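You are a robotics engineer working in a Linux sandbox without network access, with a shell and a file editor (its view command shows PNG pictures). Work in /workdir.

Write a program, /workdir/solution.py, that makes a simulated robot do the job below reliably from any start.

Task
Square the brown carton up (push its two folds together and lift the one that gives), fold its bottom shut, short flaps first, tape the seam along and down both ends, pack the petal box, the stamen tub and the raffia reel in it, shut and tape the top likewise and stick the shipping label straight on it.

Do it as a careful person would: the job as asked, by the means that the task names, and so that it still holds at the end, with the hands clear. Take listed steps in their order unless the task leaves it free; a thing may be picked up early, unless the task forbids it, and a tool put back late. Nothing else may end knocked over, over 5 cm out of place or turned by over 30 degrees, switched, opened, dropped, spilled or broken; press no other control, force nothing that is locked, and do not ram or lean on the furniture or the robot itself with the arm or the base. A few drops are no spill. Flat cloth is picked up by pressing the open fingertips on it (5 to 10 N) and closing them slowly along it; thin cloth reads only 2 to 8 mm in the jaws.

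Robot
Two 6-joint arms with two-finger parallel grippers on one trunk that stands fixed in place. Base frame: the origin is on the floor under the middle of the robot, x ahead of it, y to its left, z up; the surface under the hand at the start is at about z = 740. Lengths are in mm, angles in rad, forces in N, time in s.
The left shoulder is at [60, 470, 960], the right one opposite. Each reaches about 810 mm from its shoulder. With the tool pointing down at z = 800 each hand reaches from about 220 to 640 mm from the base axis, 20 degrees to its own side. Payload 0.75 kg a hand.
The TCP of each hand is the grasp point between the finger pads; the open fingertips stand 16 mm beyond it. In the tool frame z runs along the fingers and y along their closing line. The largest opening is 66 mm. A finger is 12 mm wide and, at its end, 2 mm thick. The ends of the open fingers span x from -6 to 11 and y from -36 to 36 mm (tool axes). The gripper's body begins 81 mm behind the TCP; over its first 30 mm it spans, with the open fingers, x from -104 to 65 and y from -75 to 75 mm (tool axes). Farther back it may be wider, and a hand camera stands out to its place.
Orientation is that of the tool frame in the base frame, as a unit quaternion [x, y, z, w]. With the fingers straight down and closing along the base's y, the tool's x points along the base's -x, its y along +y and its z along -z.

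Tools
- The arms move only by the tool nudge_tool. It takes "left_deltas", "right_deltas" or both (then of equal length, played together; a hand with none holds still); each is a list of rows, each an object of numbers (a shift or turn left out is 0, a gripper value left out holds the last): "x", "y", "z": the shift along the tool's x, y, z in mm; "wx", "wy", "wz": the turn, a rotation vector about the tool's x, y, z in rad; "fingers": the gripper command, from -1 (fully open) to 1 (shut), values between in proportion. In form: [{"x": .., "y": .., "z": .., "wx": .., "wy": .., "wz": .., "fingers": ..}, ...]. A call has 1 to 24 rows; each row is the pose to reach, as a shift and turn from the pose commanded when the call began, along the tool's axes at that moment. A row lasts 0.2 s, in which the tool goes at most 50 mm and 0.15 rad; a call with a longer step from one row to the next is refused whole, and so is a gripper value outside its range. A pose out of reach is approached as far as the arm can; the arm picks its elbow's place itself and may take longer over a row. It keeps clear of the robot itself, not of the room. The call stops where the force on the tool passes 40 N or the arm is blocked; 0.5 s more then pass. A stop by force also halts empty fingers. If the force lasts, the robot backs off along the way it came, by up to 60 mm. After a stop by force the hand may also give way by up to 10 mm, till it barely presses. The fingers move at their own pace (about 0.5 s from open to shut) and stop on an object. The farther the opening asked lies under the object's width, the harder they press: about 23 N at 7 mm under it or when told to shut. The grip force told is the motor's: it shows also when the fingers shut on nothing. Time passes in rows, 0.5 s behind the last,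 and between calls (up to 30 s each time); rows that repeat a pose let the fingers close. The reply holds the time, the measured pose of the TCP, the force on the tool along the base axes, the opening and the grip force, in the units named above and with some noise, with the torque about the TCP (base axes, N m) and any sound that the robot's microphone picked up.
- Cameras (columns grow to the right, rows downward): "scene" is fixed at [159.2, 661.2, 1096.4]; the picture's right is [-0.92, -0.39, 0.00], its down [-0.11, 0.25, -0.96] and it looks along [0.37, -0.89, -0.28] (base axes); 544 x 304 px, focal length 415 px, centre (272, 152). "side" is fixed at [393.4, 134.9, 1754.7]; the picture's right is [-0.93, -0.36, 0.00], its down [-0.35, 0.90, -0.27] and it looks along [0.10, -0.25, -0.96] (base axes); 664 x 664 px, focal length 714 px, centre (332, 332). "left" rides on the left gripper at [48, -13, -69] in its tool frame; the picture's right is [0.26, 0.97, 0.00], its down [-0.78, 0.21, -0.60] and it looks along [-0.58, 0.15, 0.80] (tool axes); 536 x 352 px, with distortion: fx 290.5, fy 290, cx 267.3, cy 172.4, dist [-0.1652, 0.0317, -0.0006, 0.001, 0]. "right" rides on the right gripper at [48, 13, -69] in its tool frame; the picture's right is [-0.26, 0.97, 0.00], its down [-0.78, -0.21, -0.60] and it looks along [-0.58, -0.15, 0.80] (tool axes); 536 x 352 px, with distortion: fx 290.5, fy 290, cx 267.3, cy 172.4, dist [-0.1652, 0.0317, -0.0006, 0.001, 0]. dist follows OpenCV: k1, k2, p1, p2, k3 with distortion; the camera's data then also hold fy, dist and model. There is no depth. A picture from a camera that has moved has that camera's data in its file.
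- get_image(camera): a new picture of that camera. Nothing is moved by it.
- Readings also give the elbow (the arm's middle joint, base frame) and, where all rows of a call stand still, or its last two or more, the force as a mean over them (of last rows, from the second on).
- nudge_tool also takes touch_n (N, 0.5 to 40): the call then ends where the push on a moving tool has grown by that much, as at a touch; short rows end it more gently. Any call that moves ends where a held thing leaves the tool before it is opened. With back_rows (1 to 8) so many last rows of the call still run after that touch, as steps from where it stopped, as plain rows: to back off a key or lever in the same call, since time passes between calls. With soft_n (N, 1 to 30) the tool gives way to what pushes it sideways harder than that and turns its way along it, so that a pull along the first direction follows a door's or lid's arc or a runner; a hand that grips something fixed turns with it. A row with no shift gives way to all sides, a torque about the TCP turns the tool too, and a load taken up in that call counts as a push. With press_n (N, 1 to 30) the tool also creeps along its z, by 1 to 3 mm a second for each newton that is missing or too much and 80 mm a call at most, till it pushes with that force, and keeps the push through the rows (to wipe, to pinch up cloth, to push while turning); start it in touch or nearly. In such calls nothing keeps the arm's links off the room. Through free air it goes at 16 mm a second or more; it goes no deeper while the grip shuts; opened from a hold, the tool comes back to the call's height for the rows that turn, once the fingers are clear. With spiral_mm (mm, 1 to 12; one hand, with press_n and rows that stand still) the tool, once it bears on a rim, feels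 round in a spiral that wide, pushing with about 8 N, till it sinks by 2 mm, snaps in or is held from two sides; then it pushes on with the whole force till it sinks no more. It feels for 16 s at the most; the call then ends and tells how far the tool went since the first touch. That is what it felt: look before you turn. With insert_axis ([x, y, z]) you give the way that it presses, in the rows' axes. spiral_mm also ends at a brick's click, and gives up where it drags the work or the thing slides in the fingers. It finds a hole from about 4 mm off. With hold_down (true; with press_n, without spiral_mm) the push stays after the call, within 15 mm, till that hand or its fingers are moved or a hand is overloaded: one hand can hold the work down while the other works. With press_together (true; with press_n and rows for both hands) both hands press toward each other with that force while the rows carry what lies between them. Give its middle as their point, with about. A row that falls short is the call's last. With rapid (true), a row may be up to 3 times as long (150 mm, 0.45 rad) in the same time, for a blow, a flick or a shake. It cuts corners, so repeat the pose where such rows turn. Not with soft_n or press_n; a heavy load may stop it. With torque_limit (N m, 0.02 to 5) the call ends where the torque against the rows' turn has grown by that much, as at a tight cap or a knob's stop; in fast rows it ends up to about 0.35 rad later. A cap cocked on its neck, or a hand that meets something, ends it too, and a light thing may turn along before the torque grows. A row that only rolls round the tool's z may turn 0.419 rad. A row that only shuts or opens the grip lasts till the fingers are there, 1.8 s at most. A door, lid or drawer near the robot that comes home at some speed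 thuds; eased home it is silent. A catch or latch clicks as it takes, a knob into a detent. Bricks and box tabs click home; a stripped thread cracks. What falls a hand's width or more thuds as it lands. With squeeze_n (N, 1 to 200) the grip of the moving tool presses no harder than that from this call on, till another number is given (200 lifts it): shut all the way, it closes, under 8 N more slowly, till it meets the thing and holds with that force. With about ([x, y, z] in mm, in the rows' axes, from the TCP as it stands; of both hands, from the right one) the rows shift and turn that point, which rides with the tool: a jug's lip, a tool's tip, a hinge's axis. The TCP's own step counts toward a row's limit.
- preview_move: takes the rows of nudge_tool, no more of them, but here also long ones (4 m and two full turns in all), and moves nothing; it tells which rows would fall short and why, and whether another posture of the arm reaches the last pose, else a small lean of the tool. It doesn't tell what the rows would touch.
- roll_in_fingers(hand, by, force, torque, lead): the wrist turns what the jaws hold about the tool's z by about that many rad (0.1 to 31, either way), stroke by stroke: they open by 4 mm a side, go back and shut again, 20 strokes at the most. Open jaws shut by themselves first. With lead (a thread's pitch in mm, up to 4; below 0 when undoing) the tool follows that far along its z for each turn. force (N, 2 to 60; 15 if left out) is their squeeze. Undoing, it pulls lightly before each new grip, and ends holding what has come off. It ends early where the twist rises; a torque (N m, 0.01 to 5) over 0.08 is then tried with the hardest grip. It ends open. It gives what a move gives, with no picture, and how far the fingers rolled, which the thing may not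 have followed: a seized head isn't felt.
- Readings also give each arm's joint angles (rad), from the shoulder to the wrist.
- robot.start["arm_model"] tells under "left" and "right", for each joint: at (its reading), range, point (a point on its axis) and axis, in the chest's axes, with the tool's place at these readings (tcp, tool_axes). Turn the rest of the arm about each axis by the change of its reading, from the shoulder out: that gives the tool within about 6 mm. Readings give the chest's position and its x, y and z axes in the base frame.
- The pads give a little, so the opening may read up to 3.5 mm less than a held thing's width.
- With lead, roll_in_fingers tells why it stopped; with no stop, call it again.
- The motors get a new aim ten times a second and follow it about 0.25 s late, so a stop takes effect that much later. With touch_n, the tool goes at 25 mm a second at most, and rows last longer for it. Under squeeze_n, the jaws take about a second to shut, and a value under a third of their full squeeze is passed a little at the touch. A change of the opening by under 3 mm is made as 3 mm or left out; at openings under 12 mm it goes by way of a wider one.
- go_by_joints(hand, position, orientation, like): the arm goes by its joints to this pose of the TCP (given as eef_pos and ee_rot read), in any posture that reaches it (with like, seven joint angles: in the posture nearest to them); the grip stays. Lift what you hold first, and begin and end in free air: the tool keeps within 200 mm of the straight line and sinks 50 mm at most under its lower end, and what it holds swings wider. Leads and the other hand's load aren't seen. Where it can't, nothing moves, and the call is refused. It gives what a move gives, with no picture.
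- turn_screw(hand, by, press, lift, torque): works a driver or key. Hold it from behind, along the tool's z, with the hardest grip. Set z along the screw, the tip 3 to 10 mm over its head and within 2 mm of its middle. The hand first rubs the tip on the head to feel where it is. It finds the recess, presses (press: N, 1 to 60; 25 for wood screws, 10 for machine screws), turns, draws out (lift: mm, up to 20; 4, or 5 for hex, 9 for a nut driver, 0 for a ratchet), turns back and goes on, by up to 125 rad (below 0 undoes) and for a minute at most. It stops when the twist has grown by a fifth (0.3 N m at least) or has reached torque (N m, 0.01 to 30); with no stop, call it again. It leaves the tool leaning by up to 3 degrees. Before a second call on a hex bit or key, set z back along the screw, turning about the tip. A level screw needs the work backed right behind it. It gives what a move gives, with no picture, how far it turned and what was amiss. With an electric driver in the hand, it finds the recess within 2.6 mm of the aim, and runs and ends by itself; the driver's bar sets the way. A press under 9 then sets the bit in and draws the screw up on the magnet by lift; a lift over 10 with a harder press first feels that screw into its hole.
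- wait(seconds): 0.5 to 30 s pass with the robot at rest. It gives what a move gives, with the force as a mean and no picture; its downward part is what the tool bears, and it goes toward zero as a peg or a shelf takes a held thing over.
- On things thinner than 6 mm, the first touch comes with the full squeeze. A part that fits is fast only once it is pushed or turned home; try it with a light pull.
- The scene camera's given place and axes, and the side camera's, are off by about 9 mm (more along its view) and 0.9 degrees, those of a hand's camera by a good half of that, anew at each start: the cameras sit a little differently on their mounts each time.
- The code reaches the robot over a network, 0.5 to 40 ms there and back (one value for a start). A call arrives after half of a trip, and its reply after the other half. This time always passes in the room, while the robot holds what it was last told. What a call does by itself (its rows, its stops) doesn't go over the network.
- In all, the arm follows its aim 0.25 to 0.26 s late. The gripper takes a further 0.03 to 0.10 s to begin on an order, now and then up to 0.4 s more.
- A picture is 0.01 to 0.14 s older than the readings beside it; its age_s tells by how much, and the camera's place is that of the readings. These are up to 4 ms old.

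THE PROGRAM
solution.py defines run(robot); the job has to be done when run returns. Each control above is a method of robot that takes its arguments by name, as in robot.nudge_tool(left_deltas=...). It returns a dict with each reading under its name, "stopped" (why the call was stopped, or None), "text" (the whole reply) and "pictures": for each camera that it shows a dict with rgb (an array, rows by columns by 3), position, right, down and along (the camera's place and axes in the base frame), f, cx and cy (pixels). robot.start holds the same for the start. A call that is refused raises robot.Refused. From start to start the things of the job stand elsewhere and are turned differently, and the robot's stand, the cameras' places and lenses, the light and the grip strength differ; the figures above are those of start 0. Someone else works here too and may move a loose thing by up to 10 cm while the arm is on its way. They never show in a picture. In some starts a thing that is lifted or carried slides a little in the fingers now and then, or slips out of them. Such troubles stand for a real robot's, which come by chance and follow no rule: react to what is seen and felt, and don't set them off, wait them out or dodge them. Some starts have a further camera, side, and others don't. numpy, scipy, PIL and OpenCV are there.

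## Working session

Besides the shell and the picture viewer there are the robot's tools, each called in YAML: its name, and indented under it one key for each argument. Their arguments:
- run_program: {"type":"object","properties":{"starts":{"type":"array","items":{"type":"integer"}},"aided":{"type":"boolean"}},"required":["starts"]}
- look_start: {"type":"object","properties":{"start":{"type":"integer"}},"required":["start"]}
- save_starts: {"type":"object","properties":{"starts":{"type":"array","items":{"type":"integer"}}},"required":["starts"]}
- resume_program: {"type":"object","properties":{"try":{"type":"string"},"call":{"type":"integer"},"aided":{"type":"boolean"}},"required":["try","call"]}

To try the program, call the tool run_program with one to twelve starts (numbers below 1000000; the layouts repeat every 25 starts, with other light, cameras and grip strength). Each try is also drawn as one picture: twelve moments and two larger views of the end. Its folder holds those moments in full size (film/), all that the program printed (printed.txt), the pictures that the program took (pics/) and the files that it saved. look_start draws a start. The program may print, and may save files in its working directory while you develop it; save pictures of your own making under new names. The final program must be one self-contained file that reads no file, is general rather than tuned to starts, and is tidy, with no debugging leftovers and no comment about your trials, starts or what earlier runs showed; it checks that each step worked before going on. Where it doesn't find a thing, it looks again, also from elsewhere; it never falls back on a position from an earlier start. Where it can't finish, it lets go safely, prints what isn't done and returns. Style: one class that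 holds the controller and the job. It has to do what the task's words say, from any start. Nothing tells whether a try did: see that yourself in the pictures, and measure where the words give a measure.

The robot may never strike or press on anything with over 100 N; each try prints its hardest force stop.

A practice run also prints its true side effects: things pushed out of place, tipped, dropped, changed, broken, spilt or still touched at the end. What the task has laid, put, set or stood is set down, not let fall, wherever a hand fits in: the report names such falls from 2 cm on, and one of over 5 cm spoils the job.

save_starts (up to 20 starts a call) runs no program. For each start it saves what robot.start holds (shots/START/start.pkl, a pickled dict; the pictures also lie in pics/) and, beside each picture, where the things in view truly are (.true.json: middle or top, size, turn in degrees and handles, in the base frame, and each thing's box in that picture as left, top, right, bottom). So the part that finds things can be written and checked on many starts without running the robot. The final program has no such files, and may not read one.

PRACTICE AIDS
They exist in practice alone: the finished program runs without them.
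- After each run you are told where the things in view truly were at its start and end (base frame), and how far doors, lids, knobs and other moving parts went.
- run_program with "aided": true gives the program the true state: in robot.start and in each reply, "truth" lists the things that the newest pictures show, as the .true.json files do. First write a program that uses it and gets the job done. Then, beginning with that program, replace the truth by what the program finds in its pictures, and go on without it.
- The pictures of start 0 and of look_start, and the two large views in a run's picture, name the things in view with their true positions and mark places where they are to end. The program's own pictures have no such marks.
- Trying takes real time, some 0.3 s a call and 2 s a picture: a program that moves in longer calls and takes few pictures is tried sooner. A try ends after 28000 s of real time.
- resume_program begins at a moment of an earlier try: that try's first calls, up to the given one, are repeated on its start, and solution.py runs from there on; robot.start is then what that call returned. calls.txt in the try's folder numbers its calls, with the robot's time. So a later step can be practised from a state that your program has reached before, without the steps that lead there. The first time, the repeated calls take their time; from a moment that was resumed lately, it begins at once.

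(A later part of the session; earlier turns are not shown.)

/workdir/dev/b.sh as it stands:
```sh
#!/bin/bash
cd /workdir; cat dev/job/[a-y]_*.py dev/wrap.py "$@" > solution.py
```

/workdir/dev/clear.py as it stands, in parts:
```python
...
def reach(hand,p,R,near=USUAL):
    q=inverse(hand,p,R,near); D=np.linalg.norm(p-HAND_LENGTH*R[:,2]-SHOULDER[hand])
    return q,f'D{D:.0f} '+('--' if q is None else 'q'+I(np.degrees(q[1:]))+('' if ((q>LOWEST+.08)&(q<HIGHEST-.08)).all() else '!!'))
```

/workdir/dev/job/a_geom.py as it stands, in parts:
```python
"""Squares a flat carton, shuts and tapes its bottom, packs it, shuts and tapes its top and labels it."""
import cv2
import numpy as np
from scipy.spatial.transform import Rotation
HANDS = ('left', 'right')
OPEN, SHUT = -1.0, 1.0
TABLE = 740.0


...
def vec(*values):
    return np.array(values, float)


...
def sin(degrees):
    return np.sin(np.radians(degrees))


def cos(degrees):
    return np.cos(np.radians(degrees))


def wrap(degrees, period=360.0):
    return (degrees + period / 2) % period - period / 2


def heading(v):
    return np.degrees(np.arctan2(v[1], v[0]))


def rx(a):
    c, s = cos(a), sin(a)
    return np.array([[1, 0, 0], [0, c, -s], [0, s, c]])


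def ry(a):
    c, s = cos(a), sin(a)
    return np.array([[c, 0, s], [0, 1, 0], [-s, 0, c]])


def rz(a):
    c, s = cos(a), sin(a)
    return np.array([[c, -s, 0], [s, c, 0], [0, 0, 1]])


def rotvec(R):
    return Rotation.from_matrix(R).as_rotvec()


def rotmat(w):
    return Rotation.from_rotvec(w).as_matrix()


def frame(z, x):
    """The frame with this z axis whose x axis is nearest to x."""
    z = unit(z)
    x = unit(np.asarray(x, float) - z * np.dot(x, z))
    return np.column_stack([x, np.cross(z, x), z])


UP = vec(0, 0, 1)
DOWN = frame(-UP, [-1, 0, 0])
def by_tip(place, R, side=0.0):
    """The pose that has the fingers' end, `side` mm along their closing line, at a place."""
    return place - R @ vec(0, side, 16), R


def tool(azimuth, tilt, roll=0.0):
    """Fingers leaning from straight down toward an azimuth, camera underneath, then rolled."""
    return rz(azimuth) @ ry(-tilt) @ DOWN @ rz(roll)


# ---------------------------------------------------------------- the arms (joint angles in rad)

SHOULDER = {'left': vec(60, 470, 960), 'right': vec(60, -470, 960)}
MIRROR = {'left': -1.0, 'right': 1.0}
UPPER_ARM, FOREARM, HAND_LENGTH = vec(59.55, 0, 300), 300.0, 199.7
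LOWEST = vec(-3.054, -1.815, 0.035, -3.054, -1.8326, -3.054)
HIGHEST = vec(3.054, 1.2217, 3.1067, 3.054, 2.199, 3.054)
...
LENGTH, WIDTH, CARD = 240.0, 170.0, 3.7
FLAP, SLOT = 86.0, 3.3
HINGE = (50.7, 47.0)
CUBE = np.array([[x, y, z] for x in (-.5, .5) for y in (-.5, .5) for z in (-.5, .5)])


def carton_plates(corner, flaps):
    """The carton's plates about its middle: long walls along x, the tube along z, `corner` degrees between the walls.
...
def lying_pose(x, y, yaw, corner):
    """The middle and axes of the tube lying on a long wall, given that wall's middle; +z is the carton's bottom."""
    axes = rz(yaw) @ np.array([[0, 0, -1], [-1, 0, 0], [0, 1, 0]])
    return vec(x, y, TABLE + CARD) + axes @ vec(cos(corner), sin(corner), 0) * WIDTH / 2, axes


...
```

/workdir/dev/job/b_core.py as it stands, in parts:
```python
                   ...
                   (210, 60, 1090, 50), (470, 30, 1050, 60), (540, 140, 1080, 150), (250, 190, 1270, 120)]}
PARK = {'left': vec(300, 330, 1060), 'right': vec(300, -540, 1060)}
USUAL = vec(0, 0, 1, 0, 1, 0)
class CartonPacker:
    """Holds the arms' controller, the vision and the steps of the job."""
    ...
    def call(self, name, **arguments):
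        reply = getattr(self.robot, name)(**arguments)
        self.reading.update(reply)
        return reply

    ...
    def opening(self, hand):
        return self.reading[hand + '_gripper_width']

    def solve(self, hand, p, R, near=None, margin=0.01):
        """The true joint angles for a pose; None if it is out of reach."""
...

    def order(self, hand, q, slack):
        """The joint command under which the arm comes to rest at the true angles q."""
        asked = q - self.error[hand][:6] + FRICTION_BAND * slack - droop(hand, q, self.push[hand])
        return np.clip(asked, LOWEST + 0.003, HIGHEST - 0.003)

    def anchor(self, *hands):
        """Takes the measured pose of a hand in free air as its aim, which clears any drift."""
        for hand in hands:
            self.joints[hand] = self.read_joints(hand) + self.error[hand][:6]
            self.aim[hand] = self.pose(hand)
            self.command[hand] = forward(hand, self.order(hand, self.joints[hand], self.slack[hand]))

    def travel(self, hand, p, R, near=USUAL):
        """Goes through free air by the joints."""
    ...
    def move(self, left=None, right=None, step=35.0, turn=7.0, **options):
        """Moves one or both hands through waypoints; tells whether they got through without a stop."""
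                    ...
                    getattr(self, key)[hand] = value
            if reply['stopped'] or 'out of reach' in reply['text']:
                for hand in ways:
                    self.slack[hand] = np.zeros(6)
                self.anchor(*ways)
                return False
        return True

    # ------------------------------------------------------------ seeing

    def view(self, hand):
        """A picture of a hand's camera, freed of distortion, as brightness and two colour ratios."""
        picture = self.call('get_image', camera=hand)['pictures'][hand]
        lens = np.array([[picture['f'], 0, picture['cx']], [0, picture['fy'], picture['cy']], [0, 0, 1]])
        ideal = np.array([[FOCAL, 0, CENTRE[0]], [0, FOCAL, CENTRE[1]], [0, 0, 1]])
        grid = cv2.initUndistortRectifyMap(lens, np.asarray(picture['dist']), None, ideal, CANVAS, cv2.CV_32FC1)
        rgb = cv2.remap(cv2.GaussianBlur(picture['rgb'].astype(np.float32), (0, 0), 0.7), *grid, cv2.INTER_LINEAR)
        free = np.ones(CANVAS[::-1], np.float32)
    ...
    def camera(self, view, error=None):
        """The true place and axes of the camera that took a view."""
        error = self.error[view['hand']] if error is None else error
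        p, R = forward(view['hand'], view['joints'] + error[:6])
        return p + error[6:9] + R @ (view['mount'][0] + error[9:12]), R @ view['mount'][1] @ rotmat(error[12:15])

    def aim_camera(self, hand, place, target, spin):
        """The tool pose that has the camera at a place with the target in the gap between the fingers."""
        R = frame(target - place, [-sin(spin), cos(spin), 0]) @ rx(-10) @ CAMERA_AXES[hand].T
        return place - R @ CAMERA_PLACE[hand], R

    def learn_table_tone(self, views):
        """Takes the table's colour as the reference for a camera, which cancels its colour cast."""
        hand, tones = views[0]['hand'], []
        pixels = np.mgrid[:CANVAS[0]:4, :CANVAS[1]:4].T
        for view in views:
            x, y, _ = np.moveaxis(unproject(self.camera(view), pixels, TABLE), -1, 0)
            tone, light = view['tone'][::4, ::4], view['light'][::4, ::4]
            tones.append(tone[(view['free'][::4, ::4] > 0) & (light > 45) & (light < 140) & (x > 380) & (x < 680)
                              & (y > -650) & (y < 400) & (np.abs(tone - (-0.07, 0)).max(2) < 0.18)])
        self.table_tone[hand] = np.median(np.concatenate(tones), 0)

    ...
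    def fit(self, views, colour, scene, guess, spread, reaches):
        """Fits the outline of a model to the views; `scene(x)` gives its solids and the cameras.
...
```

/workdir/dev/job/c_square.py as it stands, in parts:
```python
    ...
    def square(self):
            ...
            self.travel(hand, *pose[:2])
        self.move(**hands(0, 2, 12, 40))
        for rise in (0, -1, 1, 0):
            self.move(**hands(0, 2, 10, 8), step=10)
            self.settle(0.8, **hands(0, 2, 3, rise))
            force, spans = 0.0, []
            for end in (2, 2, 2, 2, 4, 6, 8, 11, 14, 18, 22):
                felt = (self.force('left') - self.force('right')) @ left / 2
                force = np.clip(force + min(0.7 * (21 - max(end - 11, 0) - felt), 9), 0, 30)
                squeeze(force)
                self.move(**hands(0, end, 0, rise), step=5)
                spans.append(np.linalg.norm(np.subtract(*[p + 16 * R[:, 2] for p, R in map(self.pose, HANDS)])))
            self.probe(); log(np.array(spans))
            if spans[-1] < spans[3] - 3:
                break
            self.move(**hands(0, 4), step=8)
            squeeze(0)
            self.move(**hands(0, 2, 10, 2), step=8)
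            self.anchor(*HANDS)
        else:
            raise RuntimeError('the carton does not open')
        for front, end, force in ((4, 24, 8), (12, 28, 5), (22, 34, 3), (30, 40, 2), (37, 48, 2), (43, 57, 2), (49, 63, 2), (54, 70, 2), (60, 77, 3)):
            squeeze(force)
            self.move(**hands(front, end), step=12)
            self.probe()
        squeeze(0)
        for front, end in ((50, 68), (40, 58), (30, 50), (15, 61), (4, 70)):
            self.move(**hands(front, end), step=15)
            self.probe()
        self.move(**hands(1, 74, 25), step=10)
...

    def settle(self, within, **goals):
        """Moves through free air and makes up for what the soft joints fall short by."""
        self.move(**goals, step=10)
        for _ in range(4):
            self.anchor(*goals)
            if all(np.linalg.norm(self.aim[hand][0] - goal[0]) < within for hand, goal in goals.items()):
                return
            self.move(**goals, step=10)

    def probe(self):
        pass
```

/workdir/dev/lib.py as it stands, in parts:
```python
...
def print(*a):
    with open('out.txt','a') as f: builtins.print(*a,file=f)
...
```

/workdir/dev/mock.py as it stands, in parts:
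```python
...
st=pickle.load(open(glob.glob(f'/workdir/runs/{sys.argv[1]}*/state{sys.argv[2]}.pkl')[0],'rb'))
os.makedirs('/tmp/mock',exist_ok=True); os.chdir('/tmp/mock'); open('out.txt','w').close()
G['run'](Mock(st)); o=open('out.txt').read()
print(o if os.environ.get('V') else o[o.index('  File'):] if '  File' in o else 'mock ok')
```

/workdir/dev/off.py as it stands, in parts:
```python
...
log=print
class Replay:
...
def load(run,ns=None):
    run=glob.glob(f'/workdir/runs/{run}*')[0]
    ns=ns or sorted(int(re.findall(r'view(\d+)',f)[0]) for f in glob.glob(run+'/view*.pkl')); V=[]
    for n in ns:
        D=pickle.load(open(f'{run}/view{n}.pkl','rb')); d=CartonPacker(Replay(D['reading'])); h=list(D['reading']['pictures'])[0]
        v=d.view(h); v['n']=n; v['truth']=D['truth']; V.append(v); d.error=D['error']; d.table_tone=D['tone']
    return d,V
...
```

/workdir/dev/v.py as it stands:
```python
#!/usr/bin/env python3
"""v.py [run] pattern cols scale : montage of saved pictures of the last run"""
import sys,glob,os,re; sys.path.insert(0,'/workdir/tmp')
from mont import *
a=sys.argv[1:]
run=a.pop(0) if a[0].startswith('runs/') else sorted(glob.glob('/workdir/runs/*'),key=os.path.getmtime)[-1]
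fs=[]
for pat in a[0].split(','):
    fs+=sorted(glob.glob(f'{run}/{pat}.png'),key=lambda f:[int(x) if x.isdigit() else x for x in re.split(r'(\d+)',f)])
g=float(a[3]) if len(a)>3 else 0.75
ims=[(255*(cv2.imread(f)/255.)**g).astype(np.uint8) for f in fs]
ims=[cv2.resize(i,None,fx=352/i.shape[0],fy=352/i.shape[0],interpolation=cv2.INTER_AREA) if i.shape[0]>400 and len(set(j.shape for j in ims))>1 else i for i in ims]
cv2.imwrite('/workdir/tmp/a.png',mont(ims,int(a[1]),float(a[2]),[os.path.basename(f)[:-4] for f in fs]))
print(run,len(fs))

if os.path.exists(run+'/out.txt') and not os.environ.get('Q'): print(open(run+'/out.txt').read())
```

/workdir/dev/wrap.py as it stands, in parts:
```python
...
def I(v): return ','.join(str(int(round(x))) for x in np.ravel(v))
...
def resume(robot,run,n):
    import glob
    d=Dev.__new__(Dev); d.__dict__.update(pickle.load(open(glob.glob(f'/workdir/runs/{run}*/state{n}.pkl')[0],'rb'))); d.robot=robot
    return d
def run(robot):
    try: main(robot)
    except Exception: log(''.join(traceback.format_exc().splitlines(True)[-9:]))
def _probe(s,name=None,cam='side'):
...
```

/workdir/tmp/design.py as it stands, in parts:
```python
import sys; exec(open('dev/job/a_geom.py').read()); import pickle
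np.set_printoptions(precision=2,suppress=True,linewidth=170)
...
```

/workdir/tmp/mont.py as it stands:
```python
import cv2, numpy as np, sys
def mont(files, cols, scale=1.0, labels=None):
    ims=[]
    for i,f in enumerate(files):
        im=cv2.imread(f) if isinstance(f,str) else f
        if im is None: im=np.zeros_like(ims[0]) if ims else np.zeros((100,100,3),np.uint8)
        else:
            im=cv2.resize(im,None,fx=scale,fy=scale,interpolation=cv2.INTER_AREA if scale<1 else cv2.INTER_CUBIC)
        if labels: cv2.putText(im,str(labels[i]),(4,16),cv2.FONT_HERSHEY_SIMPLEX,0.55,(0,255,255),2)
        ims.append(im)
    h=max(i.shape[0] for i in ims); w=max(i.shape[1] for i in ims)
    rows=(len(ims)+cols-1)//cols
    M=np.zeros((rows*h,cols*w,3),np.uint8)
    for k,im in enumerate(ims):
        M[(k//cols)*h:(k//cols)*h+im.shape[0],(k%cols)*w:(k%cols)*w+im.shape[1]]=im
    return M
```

```bash
cd /workdir && python3 - <<'E'
import re
f='dev/job/b_core.py'; s=open(f).read()
s=s.replace("""PARK = {'left': vec(300, 330, 1060), 'right': vec(300, -540, 1060)}""","""PARK = {'left': vec(300, 330, 1110), 'right': vec(300, -540, 1110)}""")
s=s.replace("""    def learn_table_tone(self""","""    def look_from(self, hand, place, target):
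        \"\"\"Takes a view from a place, with the hand spun as little as its reach allows.\"\"\"
        for spin in sorted(range(-90, 91, 15), key=abs):
            pose = self.aim_camera(hand, place, target, heading(place - SHOULDER[hand]) + spin)
            if self.solve(hand, *pose, USUAL, 0.1) is not None:
                break
        self.set_grip(hand, OPEN)
        self.travel(hand, *pose)
        self.call('wait', seconds=0.5)
        return self.view(hand)

    def learn_table_tone(self""")
s=s.replace("""    # ------------------------------------------------------------ seeing
""","""    def set_grip(self, hand, grip):
        if grip != self.grip[hand]:
            self.move(**{hand: [(None, None, grip)] * 3})

    def settle(self, within, **goals):
        \"\"\"Moves through free air and makes up for what the soft joints fall short by.\"\"\"
        self.move(**goals, step=10)
        for _ in range(4):
            self.anchor(*goals)
            if all(np.linalg.norm(self.aim[hand][0] - goal[0]) < within for hand, goal in goals.items()):
                return
            self.move(**goals, step=10)

    def back_off(self, hand, distance, grip=None, rise=0.0):
        \"\"\"Lets go and draws the hand back along its fingers, then up.\"\"\"
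        self.push[hand] = np.zeros(3)
        p, R = self.aim[hand]
        p = p - distance * R[:, 2]
        self.move(**{hand: [(None, None, grip)] * (0 if grip is None else 3) + [(p, R), (p + rise * UP, R)]}, step=20)
        self.anchor(hand)

    # ------------------------------------------------------------ seeing
""")
open(f,'w').write(s)
f='dev/job/c_square.py'; s=open(f).read()
s=s[:s.index("    def settle(")]+"    def probe(self):\n        pass\n"
s=s.replace("0.7 * (21 - max(end - 11, 0) - felt), 9), 0, 30)","0.7 * (26 - 1.4 * max(end - 11, 0) - felt), 10), 0, 35)")
s=s.replace("            self.probe(); log(np.array(spans))\n","            log(np.array(spans))\n").replace("            self.probe()\n","")
s=s.replace("(60, 77, 3)","(62, 80, 3)")
open(f,'w').write(s)
f='dev/job/a_geom.py'; s=open(f).read()
s=s.replace("""OPEN, SHUT = -1.0, 1.0
TABLE = 740.0
""","""OPEN, SHUT = -1.0, 1.0
TABLE = 740.0
""")
s=s.replace("""

# ---------------------------------------------------------------- the arms""","""

def jaws(opening):
    \"\"\"The gripper command for an opening.\"\"\"
    return 1 - opening / 33


# ---------------------------------------------------------------- the arms""")
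s=s.replace("""HINGE = (50.7, 47.0)
""","""HINGE = (50.7, 47.0)
SIDE, END = (WIDTH + CARD) / 2, (LENGTH + CARD) / 2
""")
open(f,'w').write(s)
E
cat > dev/job/d_stand.py <<'E'

    # ------------------------------------------------------------ standing the tube on its top flaps

    def find_tube(self):
        """Measures the squared tube as it lies."""
        x, y, yaw, _ = self.lying
        middle, _ = lying_pose(x, y, yaw, 70)
        views = [self.look_from('left', vec(280, middle[1] / 2 + 190, 1130), middle),
                 self.look_from('right', vec(270, middle[1] - 80, 1200), middle)]

        def scene(x):
            middle, axes = lying_pose(*x)
            return middle + carton_plates(x[3], np.zeros(8)) @ axes.T, [self.camera(view) for view in views]

        self.lying, doubt, hits, misses = self.fit(views, 'card', scene, (x, y, yaw, 70), (30, 30, 10, 15), (40, 30, 20, 12, 8, 5, 3))
        log('tube', self.lying, doubt, hits, misses)

    def stand_up(self):
        """Takes the tube by its upper bottom flap and stands it, bottom up, at the working place."""
        x, y, yaw, corner = self.lying
        start = vec(x, y, TABLE + CARD) + rz(yaw) @ vec(-HINGE[0], -WIDTH * cos(corner), WIDTH * sin(corner) + CARD / 2)
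        in_flap = frame([cos(20), sin(20), 0], [sin(20), -cos(20), 0])

        def held(hinge, yaw, pitch, back=0.0):
            turn = rz(yaw) @ ry(pitch)
            return hinge + turn @ (vec(-65, 0, 0) - back * in_flap[:, 2]), turn @ in_flap

        p, R = held(start, yaw, 35)
        under = start + rz(yaw) @ vec(-78, 0, 20)
        self.travel('left', PARK['left'], DOWN)
        self.travel('right', under - 60 * R[:, 2] + 120 * UP, R)
        self.settle(2, right=(under - 50 * R[:, 2], R))
        self.move(right=[(under, R), (p, R)], step=12)
        self.set_grip('right', SHUT)
        self.probe()
        end = vec(*self.work, TABLE + FLAP + 2 * HINGE[0]) + rz(SEAM) @ vec(0, -SIDE, 0)
        self.move(right=[held(start + rz(yaw) @ vec(ahead, 0, rise), yaw, pitch)
                         for ahead, rise, pitch in ((0, 40, 35), (0, 90, 45), (10, 130, 60), (50, 130, 90), (80, 110, 112))], step=15, turn=4.5)
        self.probe()
        self.move(right=held(end + 70 * UP, SEAM - 90, 112), step=20, turn=5)
        self.anchor('right')
        self.probe()
        self.move(right=[held(end + UP * rise, SEAM - 90, 112) for rise in (15, 0, -2)], step=8)
        self.probe()
        self.back_off('right', 70, jaws(30), 60)
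        self.rim = TABLE + FLAP + 2 * HINGE[0]
        self.box = np.r_[self.work, SEAM, 78, -15, 0, 0, 0]

    def box_solids(self, box):
        """The standing carton; `box` holds its place, turn and corner, and the flaps to the right, far, left and near."""
        below = np.full(4, 0.0 if self.rim > TABLE + FLAP + HINGE[0] else 90.0)
        return vec(*box[:2], self.rim - HINGE[0]) + carton_plates(box[3], np.r_[box[4:], below]) @ rz(box[2]).T

    def find_box(self, *hands):
        """Measures the standing carton and its upper flaps."""
        middle = vec(*self.box[:2], self.rim - 30)
        views = [self.look_from(hand, middle + place, middle) for hand in hands for place in BOX_VIEWS[hand]]
        self.box, doubt, hits, misses = self.fit(
            views, 'card', lambda box: (self.box_solids(box), [self.camera(view) for view in views]),
            self.box, (25, 25, 8, 10, 12, 12, 12, 12), (40, 30, 20, 12, 8, 5, 3))
        log('box', self.box, doubt, hits, misses)
E
cat > dev/job/e_close.py <<'E'

    # ------------------------------------------------------------ folding an end shut

    def on_box(self, place, R, grip=None):
        """A waypoint given in the carton's frame: from the middle of its rim, x along the seam."""
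        turn = rz(self.box[2])
        return vec(*self.box[:2], self.rim) + turn @ place, turn @ R, grip

    def bear(self, hand, force):
        """Has the hand's next moves exert a force, given in the carton's frame."""
        self.push[hand] = rz(self.box[2]) @ force

    def flap_pinch(self, hand, angle, back=0.0, grip=None):
        """The pose that holds the long flap on a hand's side while it is folded in by an angle."""
        side, turn = -MIRROR[hand], rx(-MIRROR[hand] * angle)
        along, height, tilt = {'left': (-90, 60, 70), 'right': (10, 65, 20)}[hand]
        hinge = vec(along + side * WIDTH / 2 * cos(self.box[3]), side * (WIDTH * sin(self.box[3]) + CARD) / 2, 0)
        R = turn @ tool(0, tilt)
        return self.on_box(hinge + turn @ (height * UP) - back * R[:, 2], R, grip)

    def take_flap(self, hand):
        angle = self.box[4 if hand == 'right' else 6]
        p, R, _ = self.flap_pinch(hand, angle, 70)
        self.travel(hand, p + (self.rim + 200 - p[2]) * UP, R)
        self.settle(2, **{hand: (p, R, jaws(50))})
        self.move(**{hand: self.flap_pinch(hand, angle)}, step=12)
        self.set_grip(hand, SHUT)

    def crease_near_flap(self):
        """Folds the near short flap well in, so that it stays half down."""
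        def at(angle, radius, away=0.0):
            out = vec(-cos(angle), 0, sin(angle))
            hinge = vec(-END - 30 / np.tan(np.radians(self.box[3])), -30, -CARD)
            return self.on_box(*by_tip(hinge + radius * vec(sin(angle), 0, cos(angle)) + (3 + away) * out, tool(-25, 48)), SHUT)

        start = self.box[7]
        p, R, _ = at(start, 66, 25)
        self.travel('left', p + 130 * UP, R)
        self.settle(2, left=(p, R, SHUT))
        for angle in (start + 15, 35, 55, 75, 95, 115):
            self.bear('left', (1 + angle / 35) * vec(cos(angle), 0, -sin(angle)))
            self.move(left=at(angle, 66 - angle / 15), step=8)
        self.probe()
        self.push['left'] = np.zeros(3)
        self.move(left=[at(80, 60), at(40, 62), (at(0, 66, 25)[0] + 120 * UP, None)], step=20)
        self.anchor('left')
        self.box[7] = 58

    def press_short_flaps(self):
        """One open hand draws the far flap over with one finger and bears on the near one with the other's back."""
        def at(x, y, z, lean):
            return self.on_box(*by_tip(vec(x, y, z), rx(22) @ ry(-lean) @ DOWN @ rz(-90), -35), OPEN)

        outside = END - FLAP * sin(self.box[5]) + 22 + 30 / np.tan(np.radians(self.box[3]))
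        self.travel('right', *at(outside, 25, 190, 35)[:2])
        self.settle(2, right=at(outside, 25, 62, 35))
        for angle, y, lean in ((10, 25, 35), (30, 25, 35), (50, 20, 35), (65, 10, 32), (80, 0, 28), (93, -3, 25)):
            self.bear('right', (1 + angle / 35) * vec(-cos(angle), 0, -sin(angle) * (1 + (angle > 55))))
            self.move(right=at(END - 68 * sin(angle) + 2 * cos(angle), y, 68 * cos(angle) - 2, lean), step=8)
            self.probe()

    def fold_shut(self):
        """Folds the short flaps and then the long ones; the left hand ends holding the seam down."""
        self.take_flap('right')
        self.move(right=self.flap_pinch('right', -15), turn=4)
        self.probe()
        self.crease_near_flap()
        self.find_box('left')
        self.probe()
        self.take_flap('left')
        self.probe()
        self.move(left=self.flap_pinch('left', -25), right=self.flap_pinch('right', -50), step=10, turn=4)
        self.move(left=self.flap_pinch('left', -6), right=self.flap_pinch('right', -25), step=10, turn=4)
        self.probe()
        self.back_off('right', 70, jaws(30), 80)
        self.press_short_flaps()
        for angle in (15, 30, 40):
            self.bear('left', vec(0, 0, -4))
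            self.move(left=self.flap_pinch('left', angle), step=8, turn=4)
            self.probe()
        self.back_off('right', 0, None, 170)
        self.probe()
E
sed -i 's/^USUAL = .*/&\nSEAM = -20.0\nBOX_VIEWS = {"left": [vec(-150, 170, 330), vec(10, 260, 240)], "right": [vec(-140, -120, 340), vec(40, -260, 260)]}/' dev/job/b_core.py
cat > dev/f4.py <<'E'
def main(robot):
    d=resume(robot,'054_start9',126); d.work=vec(420,-140)
    d.find_tube(); d.stand_up(); d.find_box(*HANDS); d.probe()
    d.fold_shut()
E
python3 - <<'E'
exec(open('/workdir/dev/off.py').read())
print((rx(22) @ ry(-35) @ DOWN @ rz(-90)).round(2))
E
dev/b.sh dev/f4.py; python3 dev/mock.py 054 126
```

```text
[[-0.  -0.8  0.6]
 [-0.9  0.2  0.3]
 [-0.4 -0.5 -0.8]]
  File "/workdir/solution.py", line 380, in move
    rows = self.rows(ways, step, turn)
  File "/workdir/solution.py", line 367, in rows
    for states in zip(*[self.stations(hand, rows[-1][hand], goals[hand], count) for hand in ways]):
                  ~~~^^^^^^^^^^^^^^^^^^^^^^^^^^^^^^^^^^^^^^^^^^^^^^^^^^^^^^^^^^^^^^^^^^^^^^^^^^^^^
  File "/workdir/solution.py", line 346, in stations
    raise RuntimeError(f'a place is out of the {hand} arm\'s reach')
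RuntimeError: a place is out of the right arm's reach
```

```bash
cd /workdir && python3 - <<'E'
f='dev/mock.py'; s=open(f).read()
s=s.replace("os.makedirs(","G['Dev'].fit=lambda s,v,c,sc,g,sp,r:(np.asarray(g,float),np.zeros(len(g)),999,0)\nos.makedirs(")
s=s.replace("o[o.index('  File'):] if '  File' in o","o[o.index('TRACE'):] if 'TRACE' in o")
open(f,'w').write(s)
f='dev/wrap.py'; s=open(f).read()
s=s.replace("""    except Exception: log(''.join(traceback.format_exc().splitlines(True)[-9:]))""","""    except Exception as e: log('TRACE',repr(e),*[f'\\n   {f.name}: {f.line[:110]}' for f in traceback.extract_tb(e.__traceback__)[1:] if f.name not in('move','rows','stations','call','travel')][-4:])""")
open(f,'w').write(s)
E
dev/b.sh dev/f4.py; python3 dev/mock.py 054 126
```

```text
TRACE RuntimeError("a place is out of the right arm's reach") 
   main: d.find_tube(); d.stand_up(); d.find_box(*HANDS); d.probe() 
   stand_up: self.move(right=[held(start + rz(yaw) @ vec(ahead, 0, rise), yaw, pitch)
```

```bash
cd /workdir && cat > tmp/t2.py <<'E'
exec(open('/workdir/dev/clear.py').read())
L=pickle.load(open('tmp/layouts.pkl','rb'))
print(*[f"{k}:{I(L[k]['brown carton']['centre'][:2])},{L[k]['brown carton']['yaw']+90:.0f}" for k in range(25)])
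def test(k,az,path,v=False):
    t=L[k]['brown carton']; x,y=t['centre'][:2]; yaw=t['yaw']+90; corner=70
    start = vec(x, y, TABLE + CARD) + rz(yaw) @ vec(-HINGE[0], -WIDTH * cos(corner), WIDTH * sin(corner) + CARD / 2)
    F=frame([cos(az), sin(az), 0], [sin(az), -cos(az), 0]); q=None; out=[]
    for ahead,rise,pitch,back in path:
        T=rz(yaw)@ry(pitch); p,R=start+rz(yaw)@vec(ahead,0,rise)+T@(vec(-65,0,0)-back*F[:,2]),T@F
        q1,s=reach('right',p,R,USUAL if q is None else q); q=q if q1 is None else q1; out.append(s+' w'+I((p-200*R[:,2])[:2]))
    return out
for k in (9,0,2,5,6,15,16,20):
    print(k,*test(k,20,[(0,0,35,60),(0,0,35,0),(10,130,60,0),(50,130,90,0),(80,110,112,0)]),sep=' | ')
E
python3 tmp/t2.py
```

```text
0:514,-193,-12 1:392,-128,17 2:435,-215,0 3:535,-165,0 4:481,-191,3 5:434,-282,27 6:499,-199,15 7:458,-187,1 8:395,-196,-1 9:433,-36,-14 10:485,-115,0 11:516,-50,4 12:476,-81,11 13:484,-89,4 14:447,-156,2 15:500,-205,-15 16:403,-209,30 17:507,-146,-6 18:388,-218,0 19:385,-165,0 20:489,-201,11 21:452,-134,25 22:435,-15,0 23:531,-194,-4 24:435,-107,8
9 | D387 q11,112,-68,60,35 w102,-105 | D395 q17,110,-73,53,38 w152,-96 | D493 q7,82,-25,65,-13 w240,-118 | D567 q23,53,11,88,-32 w402,-159 | D614 -- w523,-189
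0 | D264 q-12,140,-84,37,34 w186,-274 | D286 q0,135,-99,31,47 w235,-263 | D438 q-7,99,-8,53,-45 w324,-282 | D560 q21,56,17,92,-56 w487,-317 | D634 -- w609,-343
2 | D178 q-36,157,-78,28,20 w131,-362 | D196 q-18,153,-117,22,55 w177,-342 | D382 q-22,113,-177,-53,115!! w268,-342 | D514 q8,75,-161,-91,110 w434,-342 | D591 q37,37,-151,-120,120!! w559,-342
5 | D225 q-21,148,69,61,166 w230,-551 | D225 q-12,148,83,49,158 w262,-512 | D408 q-14,107,33,73,-128 w343,-471 | D547 q17,62,20,106,-102 w491,-395 | D628 -- w602,-338
6 | D226 q-21,147,-85,-20,-5 w243,-420 | D254 q-6,142,-54,-19,-34 w283,-388 | D440 q-6,98,21,59,-98 w370,-365 | D593 q33,35,21,109,-80 w531,-321 | D683 -- w652,-289
15 | D260 q-13,140,-80,43,36 w168,-268 | D278 q-2,137,-94,36,46 w218,-260 | D426 q-10,102,-11,54,-39 w306,-284 | D542 q15,64,16,89,-54 w467,-327 | D611 -- w587,-359
16 | D197 q-29,153,-106,-50,-6 w213,-488 | D205 q-16,152,-87,-38,-21 w243,-448 | D399 q-17,109,-150,-67,63 w322,-402 | D543 q16,64,-160,-103,85!! w466,-319 | D627 -- w574,-257
20 | D211 q-25,150,-77,-10,-7 w219,-403 | D240 q-9,145,-32,-15,-51 w260,-374 | D428 q-9,101,18,56,-91 w349,-357 | D577 q27,47,20,103,-78 w512,-325 | D665 -- w635,-302
```

```bash
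cd /workdir && python3 - <<'E'
f='dev/job/b_core.py'; s=open(f).read()
s=s.replace("""    def order(self, hand, q, slack):""","""    def ease(self, hand, poses, near):
        \"\"\"How far (rad) a way through poses keeps from the joints' limits, a straight wrist and the robot's own body.\"\"\"
        least, q = np.inf, near
        for (p0, R0, *_), (p1, R1, *_) in zip(poses, poses[1:] or poses):
            for share in np.linspace(0, 1, 6):
                p, R = p0 + share * (p1 - p0), R0 @ rotmat(share * rotvec(R0.T @ R1))
                before, q = q, self.solve(hand, p, R, q)
                if q is None or (least < np.inf and np.abs(q - before).max() > 1.5):
                    return -1.0
                wrist = p - HAND_LENGTH * R[:, 2]
                least = min(least, (q - LOWEST).min(), (HIGHEST - q).min(), abs(q[4]), q[2] - 0.35,
                            max(wrist[0] - 50, abs(wrist[1]) - 100) / 150)
        return least

    def easiest(self, hand, ways, enough=0.4):
        \"\"\"The first of several ways that the arm follows with ease, else the best, and the posture to begin it in.\"\"\"
        best = (0.0, None, None)
        for way in ways:
            for near in (USUAL, USUAL * vec(1, 1, 1, 1, -1, 1) + vec(0, 0, 0, 1, 0, -1), USUAL * vec(1, 1, 1, 1, -1, 1) - vec(0, 0, 0, 1, 0, -1)):
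                ease = min(self.ease(hand, way, near), enough)
                if ease > best[0]:
                    best = ease, way, self.solve(hand, *way[0][:2], near)
                if ease == enough:
                    return best[1:]
        if best[1] is None:
            raise RuntimeError(f'a place is out of the {hand} arm\\'s reach')
        return best[1:]

    def order(self, hand, q, slack):""")
open(f,'w').write(s)
f='dev/job/d_stand.py'; s=open(f).read()
a=s.index("    def stand_up"); b=s.index("    def box_solids")
s=s[:a]+'''    def ways_up(self):
        """Ways to take the tube by its upper bottom flap and swing it, bottom up, to the working place."""
        x, y, yaw, corner = self.lying
        start = vec(x, y, TABLE + CARD) + rz(yaw) @ vec(-HINGE[0], -WIDTH * cos(corner), WIDTH * sin(corner) + CARD / 2)
        end = vec(*self.work, TABLE + FLAP + 2 * HINGE[0]) + rz(SEAM) @ vec(0, -SIDE, 0)
        for slant in (20, 30, 10, 40, 0, -10, -20, -30):
            in_flap = frame([cos(slant), sin(slant), 0], [sin(slant), -cos(slant), 0])

            def held(moved, rise, turned, pitch):
                turn = rz(yaw + turned * (SEAM - 90 - yaw)) @ ry(pitch)
                return start + moved * (end - start) + rise * UP + turn @ vec(-65, 0, 0), turn @ in_flap

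            R = held(0, 0, 0, 35)[1]
            under = start + rz(yaw) @ vec(-78, 0, 20)
            yield [(under - 60 * R[:, 2] + 120 * UP, R), (under - 50 * R[:, 2], R), (under, R)] + [held(*station) for station in (
                (0, 0, 0, 35), (0, 40, 0, 35), (0, 100, 0, 45), (0.1, 150, 0.05, 60), (0.4, 150, 0.35, 78), (0.7, 130, 0.7, 96),
                (1, 70, 1, 112), (1, 15, 1, 112), (1, -2, 1, 112))]

    def stand_up(self):
        way, posture = self.easiest('right', self.ways_up())
        self.travel('left', PARK['left'], DOWN)
        self.travel('right', *way[0], posture)
        self.settle(2, right=way[1])
        self.move(right=way[2:4], step=12)
        self.set_grip('right', SHUT)
        self.probe()
        self.move(right=way[4:10], step=18, turn=5)
        self.anchor('right')
        self.probe()
        self.move(right=way[10:], step=8)
        self.probe()
        self.back_off('right', 70, jaws(30), 60)
        self.rim = TABLE + FLAP + 2 * HINGE[0]
        self.box = np.r_[self.work, SEAM, 78, -15, 0, 0, 0]

'''+s[b:]
open(f,'w').write(s)
E
cat > tmp/t2.py <<'E'
exec(open('/workdir/dev/clear.py').read())
L=pickle.load(open('tmp/layouts.pkl','rb'))
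d=CartonPacker(Replay(pickle.load(open('shots/9/start.pkl','rb'))))
for k in range(25):
    t=L[k]['brown carton']; d.lying=vec(*t['centre'][:2],t['yaw']+90,70); d.work=vec(np.clip(t['centre'][0]-20,410,490),-140)
    W=list(d.ways_up()); w,q=d.easiest('right',W); print(k,[i for i,x in enumerate(W) if x is w],f"{d.ease('right',w,q):.2f}",I(np.degrees(q[3:])),end=' | ')
E
python3 tmp/t2.py; dev/b.sh dev/f4.py; python3 dev/mock.py 054 126
```

```text
0 [0] 0.53 -59,50,4 | 1 [2] 0.40 -50,50,-15 | 2 [2] 0.41 -55,65,-2 | 3 [2] 0.47 -54,45,-10 | 4 [2] 0.45 -52,48,-12 | mock okTraceback (most recent call last):
  File "/workdir/tmp/t2.py", line 6, in <module>
    W=list(d.ways_up()); w,q=d.easiest('right',W); print(k,[i for i,x in enumerate(W) if x is w],f"{d.ease('right',w,q):.2f}",I(np.degrees(q[3:])),end=' | ')
                             ~~~~~~~~~^^^^^^^^^^^
  File "<string>", line 335, in easiest
RuntimeError: a place is out of the right arm's reach
```

```bash
cd /workdir && cat > tmp/t2.py <<'E'
exec(open('/workdir/dev/clear.py').read())
L=pickle.load(open('tmp/layouts.pkl','rb'))
d=CartonPacker(Replay(pickle.load(open('shots/9/start.pkl','rb'))))
for k in range(25):
    t=L[k]['brown carton']; d.lying=vec(*t['centre'][:2],t['yaw']+90,70); d.work=vec(np.clip(t['centre'][0]-20,410,490),-140)
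    W=list(d.ways_up())
    try: w,q=d.easiest('right',W); print(k,[i for i,x in enumerate(W) if x is w],f"{d.ease('right',w,q):.2f}",end=' | ')
    except RuntimeError:
        print('\nFAIL',k)
        for w in (W[0],W[3],W[7]):
            q=USUAL; o=[]
            for p,R in w[:8]:
                q1,s=reach('right',p,R,q); q=q if q1 is None else q1; o.append(s.split()[1])
            print('  ',*o)
E
python3 tmp/t2.py
```

```text
0 [0] 0.53 | 1 [2] 0.40 | 2 [2] 0.41 | 3 [2] 0.47 | 4 [2] 0.45 | 
FAIL 5
   q-34,135,59,78,-172!! q-20,152,70,62,159 q-12,152,84,51,151 q-12,148,83,49,158 q-19,144,74,51,172!! q-23,127,50,59,-153 q-19,107,29,71,-116 q-11,93,6,76,-47
   q-15,126,-120,-95,-2 q0,139,-118,-80,-25 q3,141,-109,-72,-28 q2,137,-108,-71,-22 q-4,134,-111,-74,-13 q-10,121,-121,-80,14 q-12,106,-131,-84,48 q-18,106,-151,-62,114
   q-45,143,-61,68,-23 q-29,161,-81,53,14 q-16,159,-103,43,28 q-16,154,-99,41,21 q-23,150,-85,40,3 q-27,133,-53,50,-39 q-16,106,-40,77,-56 q16,61,-28,122,-37!!
6 [4] 0.30 | 7 [2] 0.50 | 8 [2] 0.46 | 9 [3] 0.46 | 10 [0] 0.42 | 11 [0] 0.36 | 12 [2] 0.45 | 13 [2] 0.54 | 14 [2] 0.57 | 15 [0] 0.62 | 16 [5] 0.21 | 17 [0] 0.48 | 18 [4] 0.43 | 19 [0] 0.41 | 20 [4] 0.33 | 21 [4] 0.28 | 22 [0] 0.40 | 23 [2] 0.52 | 24 [2] 0.58 | 
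```

```bash
cd /workdir && python3 - <<'E'
f='dev/job/d_stand.py'; s=open(f).read()
s=s.replace("for slant in (20, 30, 10, 40, 0, -10, -20, -30):","for early, slant in itertools.product((0, 0.25), (20, 10, 30, 0, 40, -10, -20)):")
s=s.replace("""(0, 100, 0, 45), (0.1, 150, 0.05, 60), (0.4, 150, 0.35, 78), (0.7, 130, 0.7, 96),
                (1, 70, 1, 112)""","""(early / 2, 100, early / 3, 45), (0.1 + early, 150, 0.05 + early, 60),
                (0.4 + early, 150, 0.35 + early, 78), (0.7 + early / 2, 130, 0.7 + early / 2, 96), (1, 70, 1, 112)""")
open(f,'w').write(s)
f='dev/job/a_geom.py'; s=open(f).read()
s=s.replace("import cv2\n","import itertools\n\nimport cv2\n"); open(f,'w').write(s)
E
python3 tmp/t2.py; dev/b.sh dev/f4.py; python3 dev/mock.py 054 126
```

```text
0 [0] 0.53 | 1 [1] 0.40 | 2 [1] 0.41 | 3 [1] 0.47 | 4 [1] 0.45 | 
FAIL 5
   q-34,135,59,78,-172!! q-20,152,70,62,159 q-12,152,84,51,151 q-12,148,83,49,158 q-19,144,74,51,172!! q-23,127,50,59,-153 q-19,107,29,71,-116 q-11,93,6,76,-47
   q-53,142,41,50,-143 q-41,162,-106,-30,-4 q-23,160,-67,-23,-40 q-22,155,-73,-19,-31 q-29,150,-109,-19,7 q-31,132,-159,-38,60 q-22,107,-180,-65,89!! q-1,79,170,-95,142
   q-34,135,59,78,-172!! q-20,152,70,62,159 q-12,152,84,51,151 q-12,148,83,49,158 q-19,144,74,51,172!! q-29,132,41,44,-131 q-22,108,-6,59,-48 q-6,86,-13,81,2
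6 [3] 0.30 | 7 [1] 0.50 | 8 [1] 0.46 | 9 [4] 0.46 | 10 [0] 0.42 | 11 [0] 0.36 | 12 [1] 0.45 | 13 [1] 0.54 | 14 [1] 0.57 | 15 [0] 0.62 | 16 [5] 0.21 | 17 [0] 0.48 | 18 [3] 0.43 | 19 [0] 0.41 | 20 [3] 0.33 | 21 [3] 0.28 | 22 [0] 0.40 | 23 [1] 0.52 | 24 [1] 0.58 | mock ok
```

```bash
cd /workdir && cat > tmp/t3.py <<'E'
exec(open('/workdir/dev/clear.py').read())
L=pickle.load(open('tmp/layouts.pkl','rb'))
d=CartonPacker(Replay(pickle.load(open('shots/9/start.pkl','rb'))))
t=L[5]['brown carton']; d.lying=vec(*t['centre'][:2],t['yaw']+90,70); d.work=vec(np.clip(t['centre'][0]-20,410,490),-140)
W=list(d.ways_up())
for w in (W[10],W[12],W[13]):
    q=USUAL; o=[]
    for p,R in w[:11]:
        q1,s=reach('right',p,R,q); q=q if q1 is None else q1; o.append(s.split()[1])
    print('  ',*o)
E
python3 tmp/t3.py
```

```text
   q-53,142,41,50,-143 q-41,162,-106,-30,-4 q-23,160,-67,-23,-40 q-22,155,-73,-19,-31 q-29,150,-109,-19,7 q-32,132,-11,36,-74 q-13,98,-25,78,-33 q8,66,-12,106,1 q6,71,5,100,28 q-6,100,15,70,45 q-4,108,17,60,42
   q-57,143,-2,38,-95 q-45,165,-11,5,-85 q-25,162,3,-12,-100 q-23,156,15,-9,-110 q-31,151,-30,4,-66 q-29,130,-35,44,-49 q-7,93,-31,88,-29 q16,56,-13,119,0 q13,62,10,111,27 q-1,95,23,79,39 q1,104,24,69,35
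   q-53,144,-46,51,-45 q-40,164,-82,32,0 q-22,162,-119,26,34 q-21,156,-111,24,25 q-29,151,-83,22,-6 q-25,129,-48,55,-33 q-1,88,-36,97,-27 q25,44,-14,132,-2!! q20,53,15,122,28!! q4,90,29,88,35 q6,99,30,79,30
```

```bash
cd /workdir && sed -i 's/(20, 10, 30, 0, 40, -10, -20)):/(20, 10, 30, 0, 40, -8, -15, -22)):/; s|(0.7 + early / 2, 130, 0.7 + early / 2, 96), (1, 70, 1, 112)|(0.7 + early / 2, 125, 0.7 + early / 2, 90), (1, 50, 1, 110)|' dev/job/d_stand.py && python3 tmp/t2.py; dev/b.sh dev/f4.py; python3 dev/mock.py 054 126
```

```text
0 [0] 0.53 | 1 [1] 0.40 | 2 [1] 0.41 | 3 [1] 0.47 | 4 [1] 0.45 | 5 [6] 0.10 | 6 [3] 0.29 | 7 [1] 0.50 | 8 [1] 0.46 | 9 [4] 0.46 | 10 [0] 0.42 | 11 [0] 0.36 | 12 [1] 0.45 | 13 [1] 0.53 | 14 [1] 0.57 | 15 [0] 0.62 | 16 [5] 0.25 | 17 [0] 0.48 | 18 [3] 0.42 | 19 [0] 0.41 | 20 [3] 0.32 | 21 [3] 0.28 | 22 [0] 0.40 | 23 [1] 0.52 | 24 [1] 0.58 | mock ok
```

resume_program:
  try: "054_start9"
  call: 126
  aided: true

```text
start 9: the program ran to its end; ended at 229 s after 94 calls; force stops 0; side effects: none; picture: runs/056_start9/film.png
truly, at the start (base frame, mm): brown carton middle [433.0, -36.0, 742.0], turned -104.0 degrees; petal box middle [319.0, 286.0, 760.0], turned -106.0 degrees; brown carton inside top [390.0, -25.0, 828.0], turned -104.0 degrees; stamen tub middle [453.0, 343.0, 769.0], turned -90.0 degrees; raffia reel middle [442.0, 235.0, 765.0], turned -84.0 degrees; shipping label middle [560.0, 308.0, 815.0], turned -118.0 degrees; brown carton left bottom flap middle [354.0, 19.0, 749.0], turned to 0.0 degrees (shut 90.0, open 0.0); brown carton front bottom flap middle [342.0, -14.0, 742.0], turned to 0.0 degrees (shut 90.0, open 0.0); brown carton left wall middle [441.0, -2.0, 749.0], turned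 to 2.0 degrees (shut 90.0, open 0.0); brown carton back bottom flap middle [302.0, -179.0, 752.0], turned to 0.0 degrees (shut 90.0, open 0.0); brown carton back wall middle [393.0, -201.0, 752.0], turned to 178.0 degrees (shut 90.0, open 0.0); brown carton left top flap middle [529.0, -23.0, 749.0], turned to 0.0 degrees (shut 90.0, open 0.0); brown carton front top flap middle [524.0, -58.0, 742.0], turned to 0.0 degrees (shut 90.0, open 0.0); brown carton back top flap middle [484.0, -223.0, 752.0], turned to 0.0 degrees (shut 90.0, open 0.0); label feeder middle [583.0, 296.0, 777.0], turned -118.0 degrees; carton leaflet middle [776.0, -47.0, 873.0], turned -77.0 degrees
truly, at the end (base frame, mm): brown carton middle [557.0, 6.0, 876.0], turned 165.0 degrees; petal box middle [319.0, 286.0, 760.0], turned -106.0 degrees; brown carton inside top [534.0, -78.0, 921.0], turned 165.0 degrees; stamen tub middle [453.0, 343.0, 769.0], turned -90.0 degrees; raffia reel middle [442.0, 235.0, 765.0], turned -84.0 degrees; shipping label middle [560.0, 308.0, 815.0], turned -118.0 degrees; brown carton right bottom flap middle [406.0, -42.0, 966.0], turned to 1.5 degrees (shut 90.0, open 0.0); brown carton right wall middle [405.0, -42.0, 876.0], turned to 81.7 degrees (shut 90.0, open 0.0); brown carton back bottom flap middle [489.0, -153.0, 970.0], turned to 1.0 degrees (shut 90.0, open 0.0); brown carton back wall middle [489.0, -154.0, 876.0], turned to 98.3 degrees (shut 90.0, open 0.0); brown carton right top flap middle [406.0, -42.0, 787.0], turned to 0.6 degrees (shut 90.0, open 0.0); brown carton back top flap middle [489.0, -153.0, 783.0], turned to 1.4 degrees (shut 90.0, open 0.0); brown carton front bottom flap middle [557.0, 6.0, 970.0], turned to -0.0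 degrees (shut 90.0, open 0.0); brown carton left bottom flap middle [640.0, -107.0, 966.0], turned to 0.0 degrees (shut 90.0, open 0.0); brown carton front top flap middle [557.0, 5.0, 783.0], turned to 0.7 degrees (shut 90.0, open 0.0); brown carton left wall middle [640.0, -107.0, 876.0], turned to 81.7 degrees (shut 90.0, open 0.0)
truly, parts that move: brown carton left bottom flap turns from 90 (shut) to 0 (open) degrees: 0 at the start, 0 to 0 on the way, 0 at the end; brown carton front bottom flap turns from 90 (shut) to 0 (open) degrees: 0 at the start, 0 to 0.1 on the way, -0 at the end; brown carton left wall turns from 90 (shut) to 0 (open) degrees: 2 at the start, 2 to 135 on the way, 81.7 at the end; brown carton back bottom flap turns from 90 (shut) to 0 (open) degrees: 0 at the start, -10.4 to 1 on the way, 1 at the end; brown carton back wall turns from 90 (shut) to 0 (open) degrees: 178 at the start, 45 to 178 on the way, 98.3 at the end; brown carton left top flap turns from 90 (shut) to 0 (open) degrees: 0 at the start, 0 to 0.8 on the way, 0.8 at the end; brown carton front top flap turns from 90 (shut) to 0 (open) degrees: 0 at the start, -1.1 to 1.5 on the way, 0.7 at the end; brown carton back top flap turns from 90 (shut) to 0 (open) degrees: 0 at the start, 0 to 3.6 on the way, 1.4 at the end
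```

```bash
cd /workdir && python3 dev/v.py 'p*' 4 0.42 | head -22
```

```text
/workdir/runs/056_start9 19
tube [438.9 -28.1 -13.8  66. ] [0.6 0.4 0.3 0.2] 94 57
[140] l p=299,332,1111 e=-1,2,1 F=3,-2,1 r p=321,-69,939 e=-1,2,1 F=0,0,0 w=7.0 w 64 B 0 -10 0 -0 T ? 0 0 1 (449,-29,751 -105 6)
[143] l p=298,332,1110 e=-2,2,0 F=3,-1,0 r p=384,-241,1037 e=0,0,0 F=4,7,0 w=2.6 w 71 B 0 -3 0 -0 T ? 0 -0 1 (494,-73,949 161 106)
[145] l p=298,332,1111 e=-2,2,1 F=2,-2,0 r p=384,-246,993 e=2,-2,7 F=-2,0,9 w=2.6 w 71 B 0 0 0 -0 T ? 1 -0 1 (503,-76,932 160 114)
box [ 417.7 -138.1  -27.9   85.5   -9.2   10.3   11.1   -0. ] [ 3.6  6.2  3.5  3.5  1.4  1.2  9.3 12. ] 29 457
[160] l p=429,51,1093 e=1,1,2 F=-4,4,-1 r p=459,-348,1092 e=-1,-1,1 F=1,1,2 w 71 B -0 -1 0 -0 T 2 1 ? 1 (539,19,876 158 90)
[166] l p=429,50,1092 e=1,1,2 F=-2,2,-1 r p=373,-232,989 e=1,-1,-1 F=5,5,1 w 71 B -0 -1 0 -0 T 2 1 ? 1 (539,19,876 158 90)
[177] l p=340,-129,954 e=5,-7,41 F=4,-8,27 r p=373,-233,990 e=1,-2,0 F=2,3,0 w 74 B -0 1 0 3 T -1 4 ? 1 (547,15,877 160 90)
box [ 417.  -192.6  -25.    89.    -9.2   37.3   -1.    58.3] [ 2.8  5.   2.9  3.  12.   1.2  1.7 11.9] 30 144
[186] l p=426,51,1093 e=0,0,3 F=-10,8,-6 r p=373,-233,991 e=1,-2,1 F=2,3,-1 w 74 B -0 1 0 -1 T 1 2 ? 1 (549,17,876 160 90)
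[193] l p=373,-77,991 e=-1,-1,3 F=-3,8,1 r p=373,-233,991 e=1,-2,1 F=1,2,-1 w 82 B -0 1 0 2 T 1 1 ? 1 (557,7,876 164 90)
[196] l p=375,-72,990 e=-1,-1,3 F=-2,9,1 r p=378,-300,986 e=1,-1,0 F=-4,-4,-2 w 82 B -0 1 0 2 T 1 1 ? 1 (557,6,876 165 90)
[202] l p=375,-74,992 e=-2,-3,4 F=0,4,1 r p=496,-199,986 e=0,0,0 F=-6,-5,-1 w 82 B -0 1 0 2 T ? 1 1 1 (557,6,876 165 90)
[204] l p=375,-74,992 e=-2,-3,4 F=-2,4,1 r p=475,-188,974 e=0,2,-4 F=6,5,0 w 82 B -0 1 0 2 T ? 1 1 1 (557,6,876 165 90)
[206] l p=375,-74,992 e=-2,-3,4 F=-2,3,0 r p=456,-187,958 e=-1,0,-5 F=6,6,0 w 82 B -0 1 0 2 T ? 1 1 1 (557,6,876 165 90)
[208] l p=375,-74,990 e=-2,-3,3 F=-1,2,0 r p=440,-194,942 e=-3,-2,-8 F=4,7,-2 w 82 B -0 1 0 2 T ? 1 1 1 (557,6,876 165 90)
[210] l p=375,-74,990 e=-2,-3,3 F=0,2,1 r p=432,-203,927 e=-1,-4,-8 F=5,6,-2 w 82 B -0 1 0 2 T ? 1 1 1 (557,6,876 165 90)
[212] l p=375,-74,990 e=-2,-3,3 F=-1,2,1 r p=428,-206,915 e=-2,-4,-7 F=1,1,3 w 82 B -0 1 0 2 T ? 1 1 1 (557,6,876 165 90)
[214] l p=365,-92,982 e=-2,-2,-4 F=-2,9,-1 r p=428,-207,913 e=-2,-5,-8 F=0,1,4 w 82 B -0 1 0 2 T ? 1 1 1 (557,6,876 165 90)
[216] l p=358,-105,976 e=-3,-1,-3 F=-2,10,1 r p=428,-207,913 e=-2,-5,-8 F=0,0,3 w 82 B -0 1 0 2 T ? 1 1 1 (557,6,876 165 90)
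[218] l p=356,-112,970 e=-2,0,-3 F=-1,11,1 r p=428,-207,913 e=-2,-5,-9 F=-1,2,3 w 82 B -0 1 0 2 T ? 1 1 1 (557,6,876 165 90)
```

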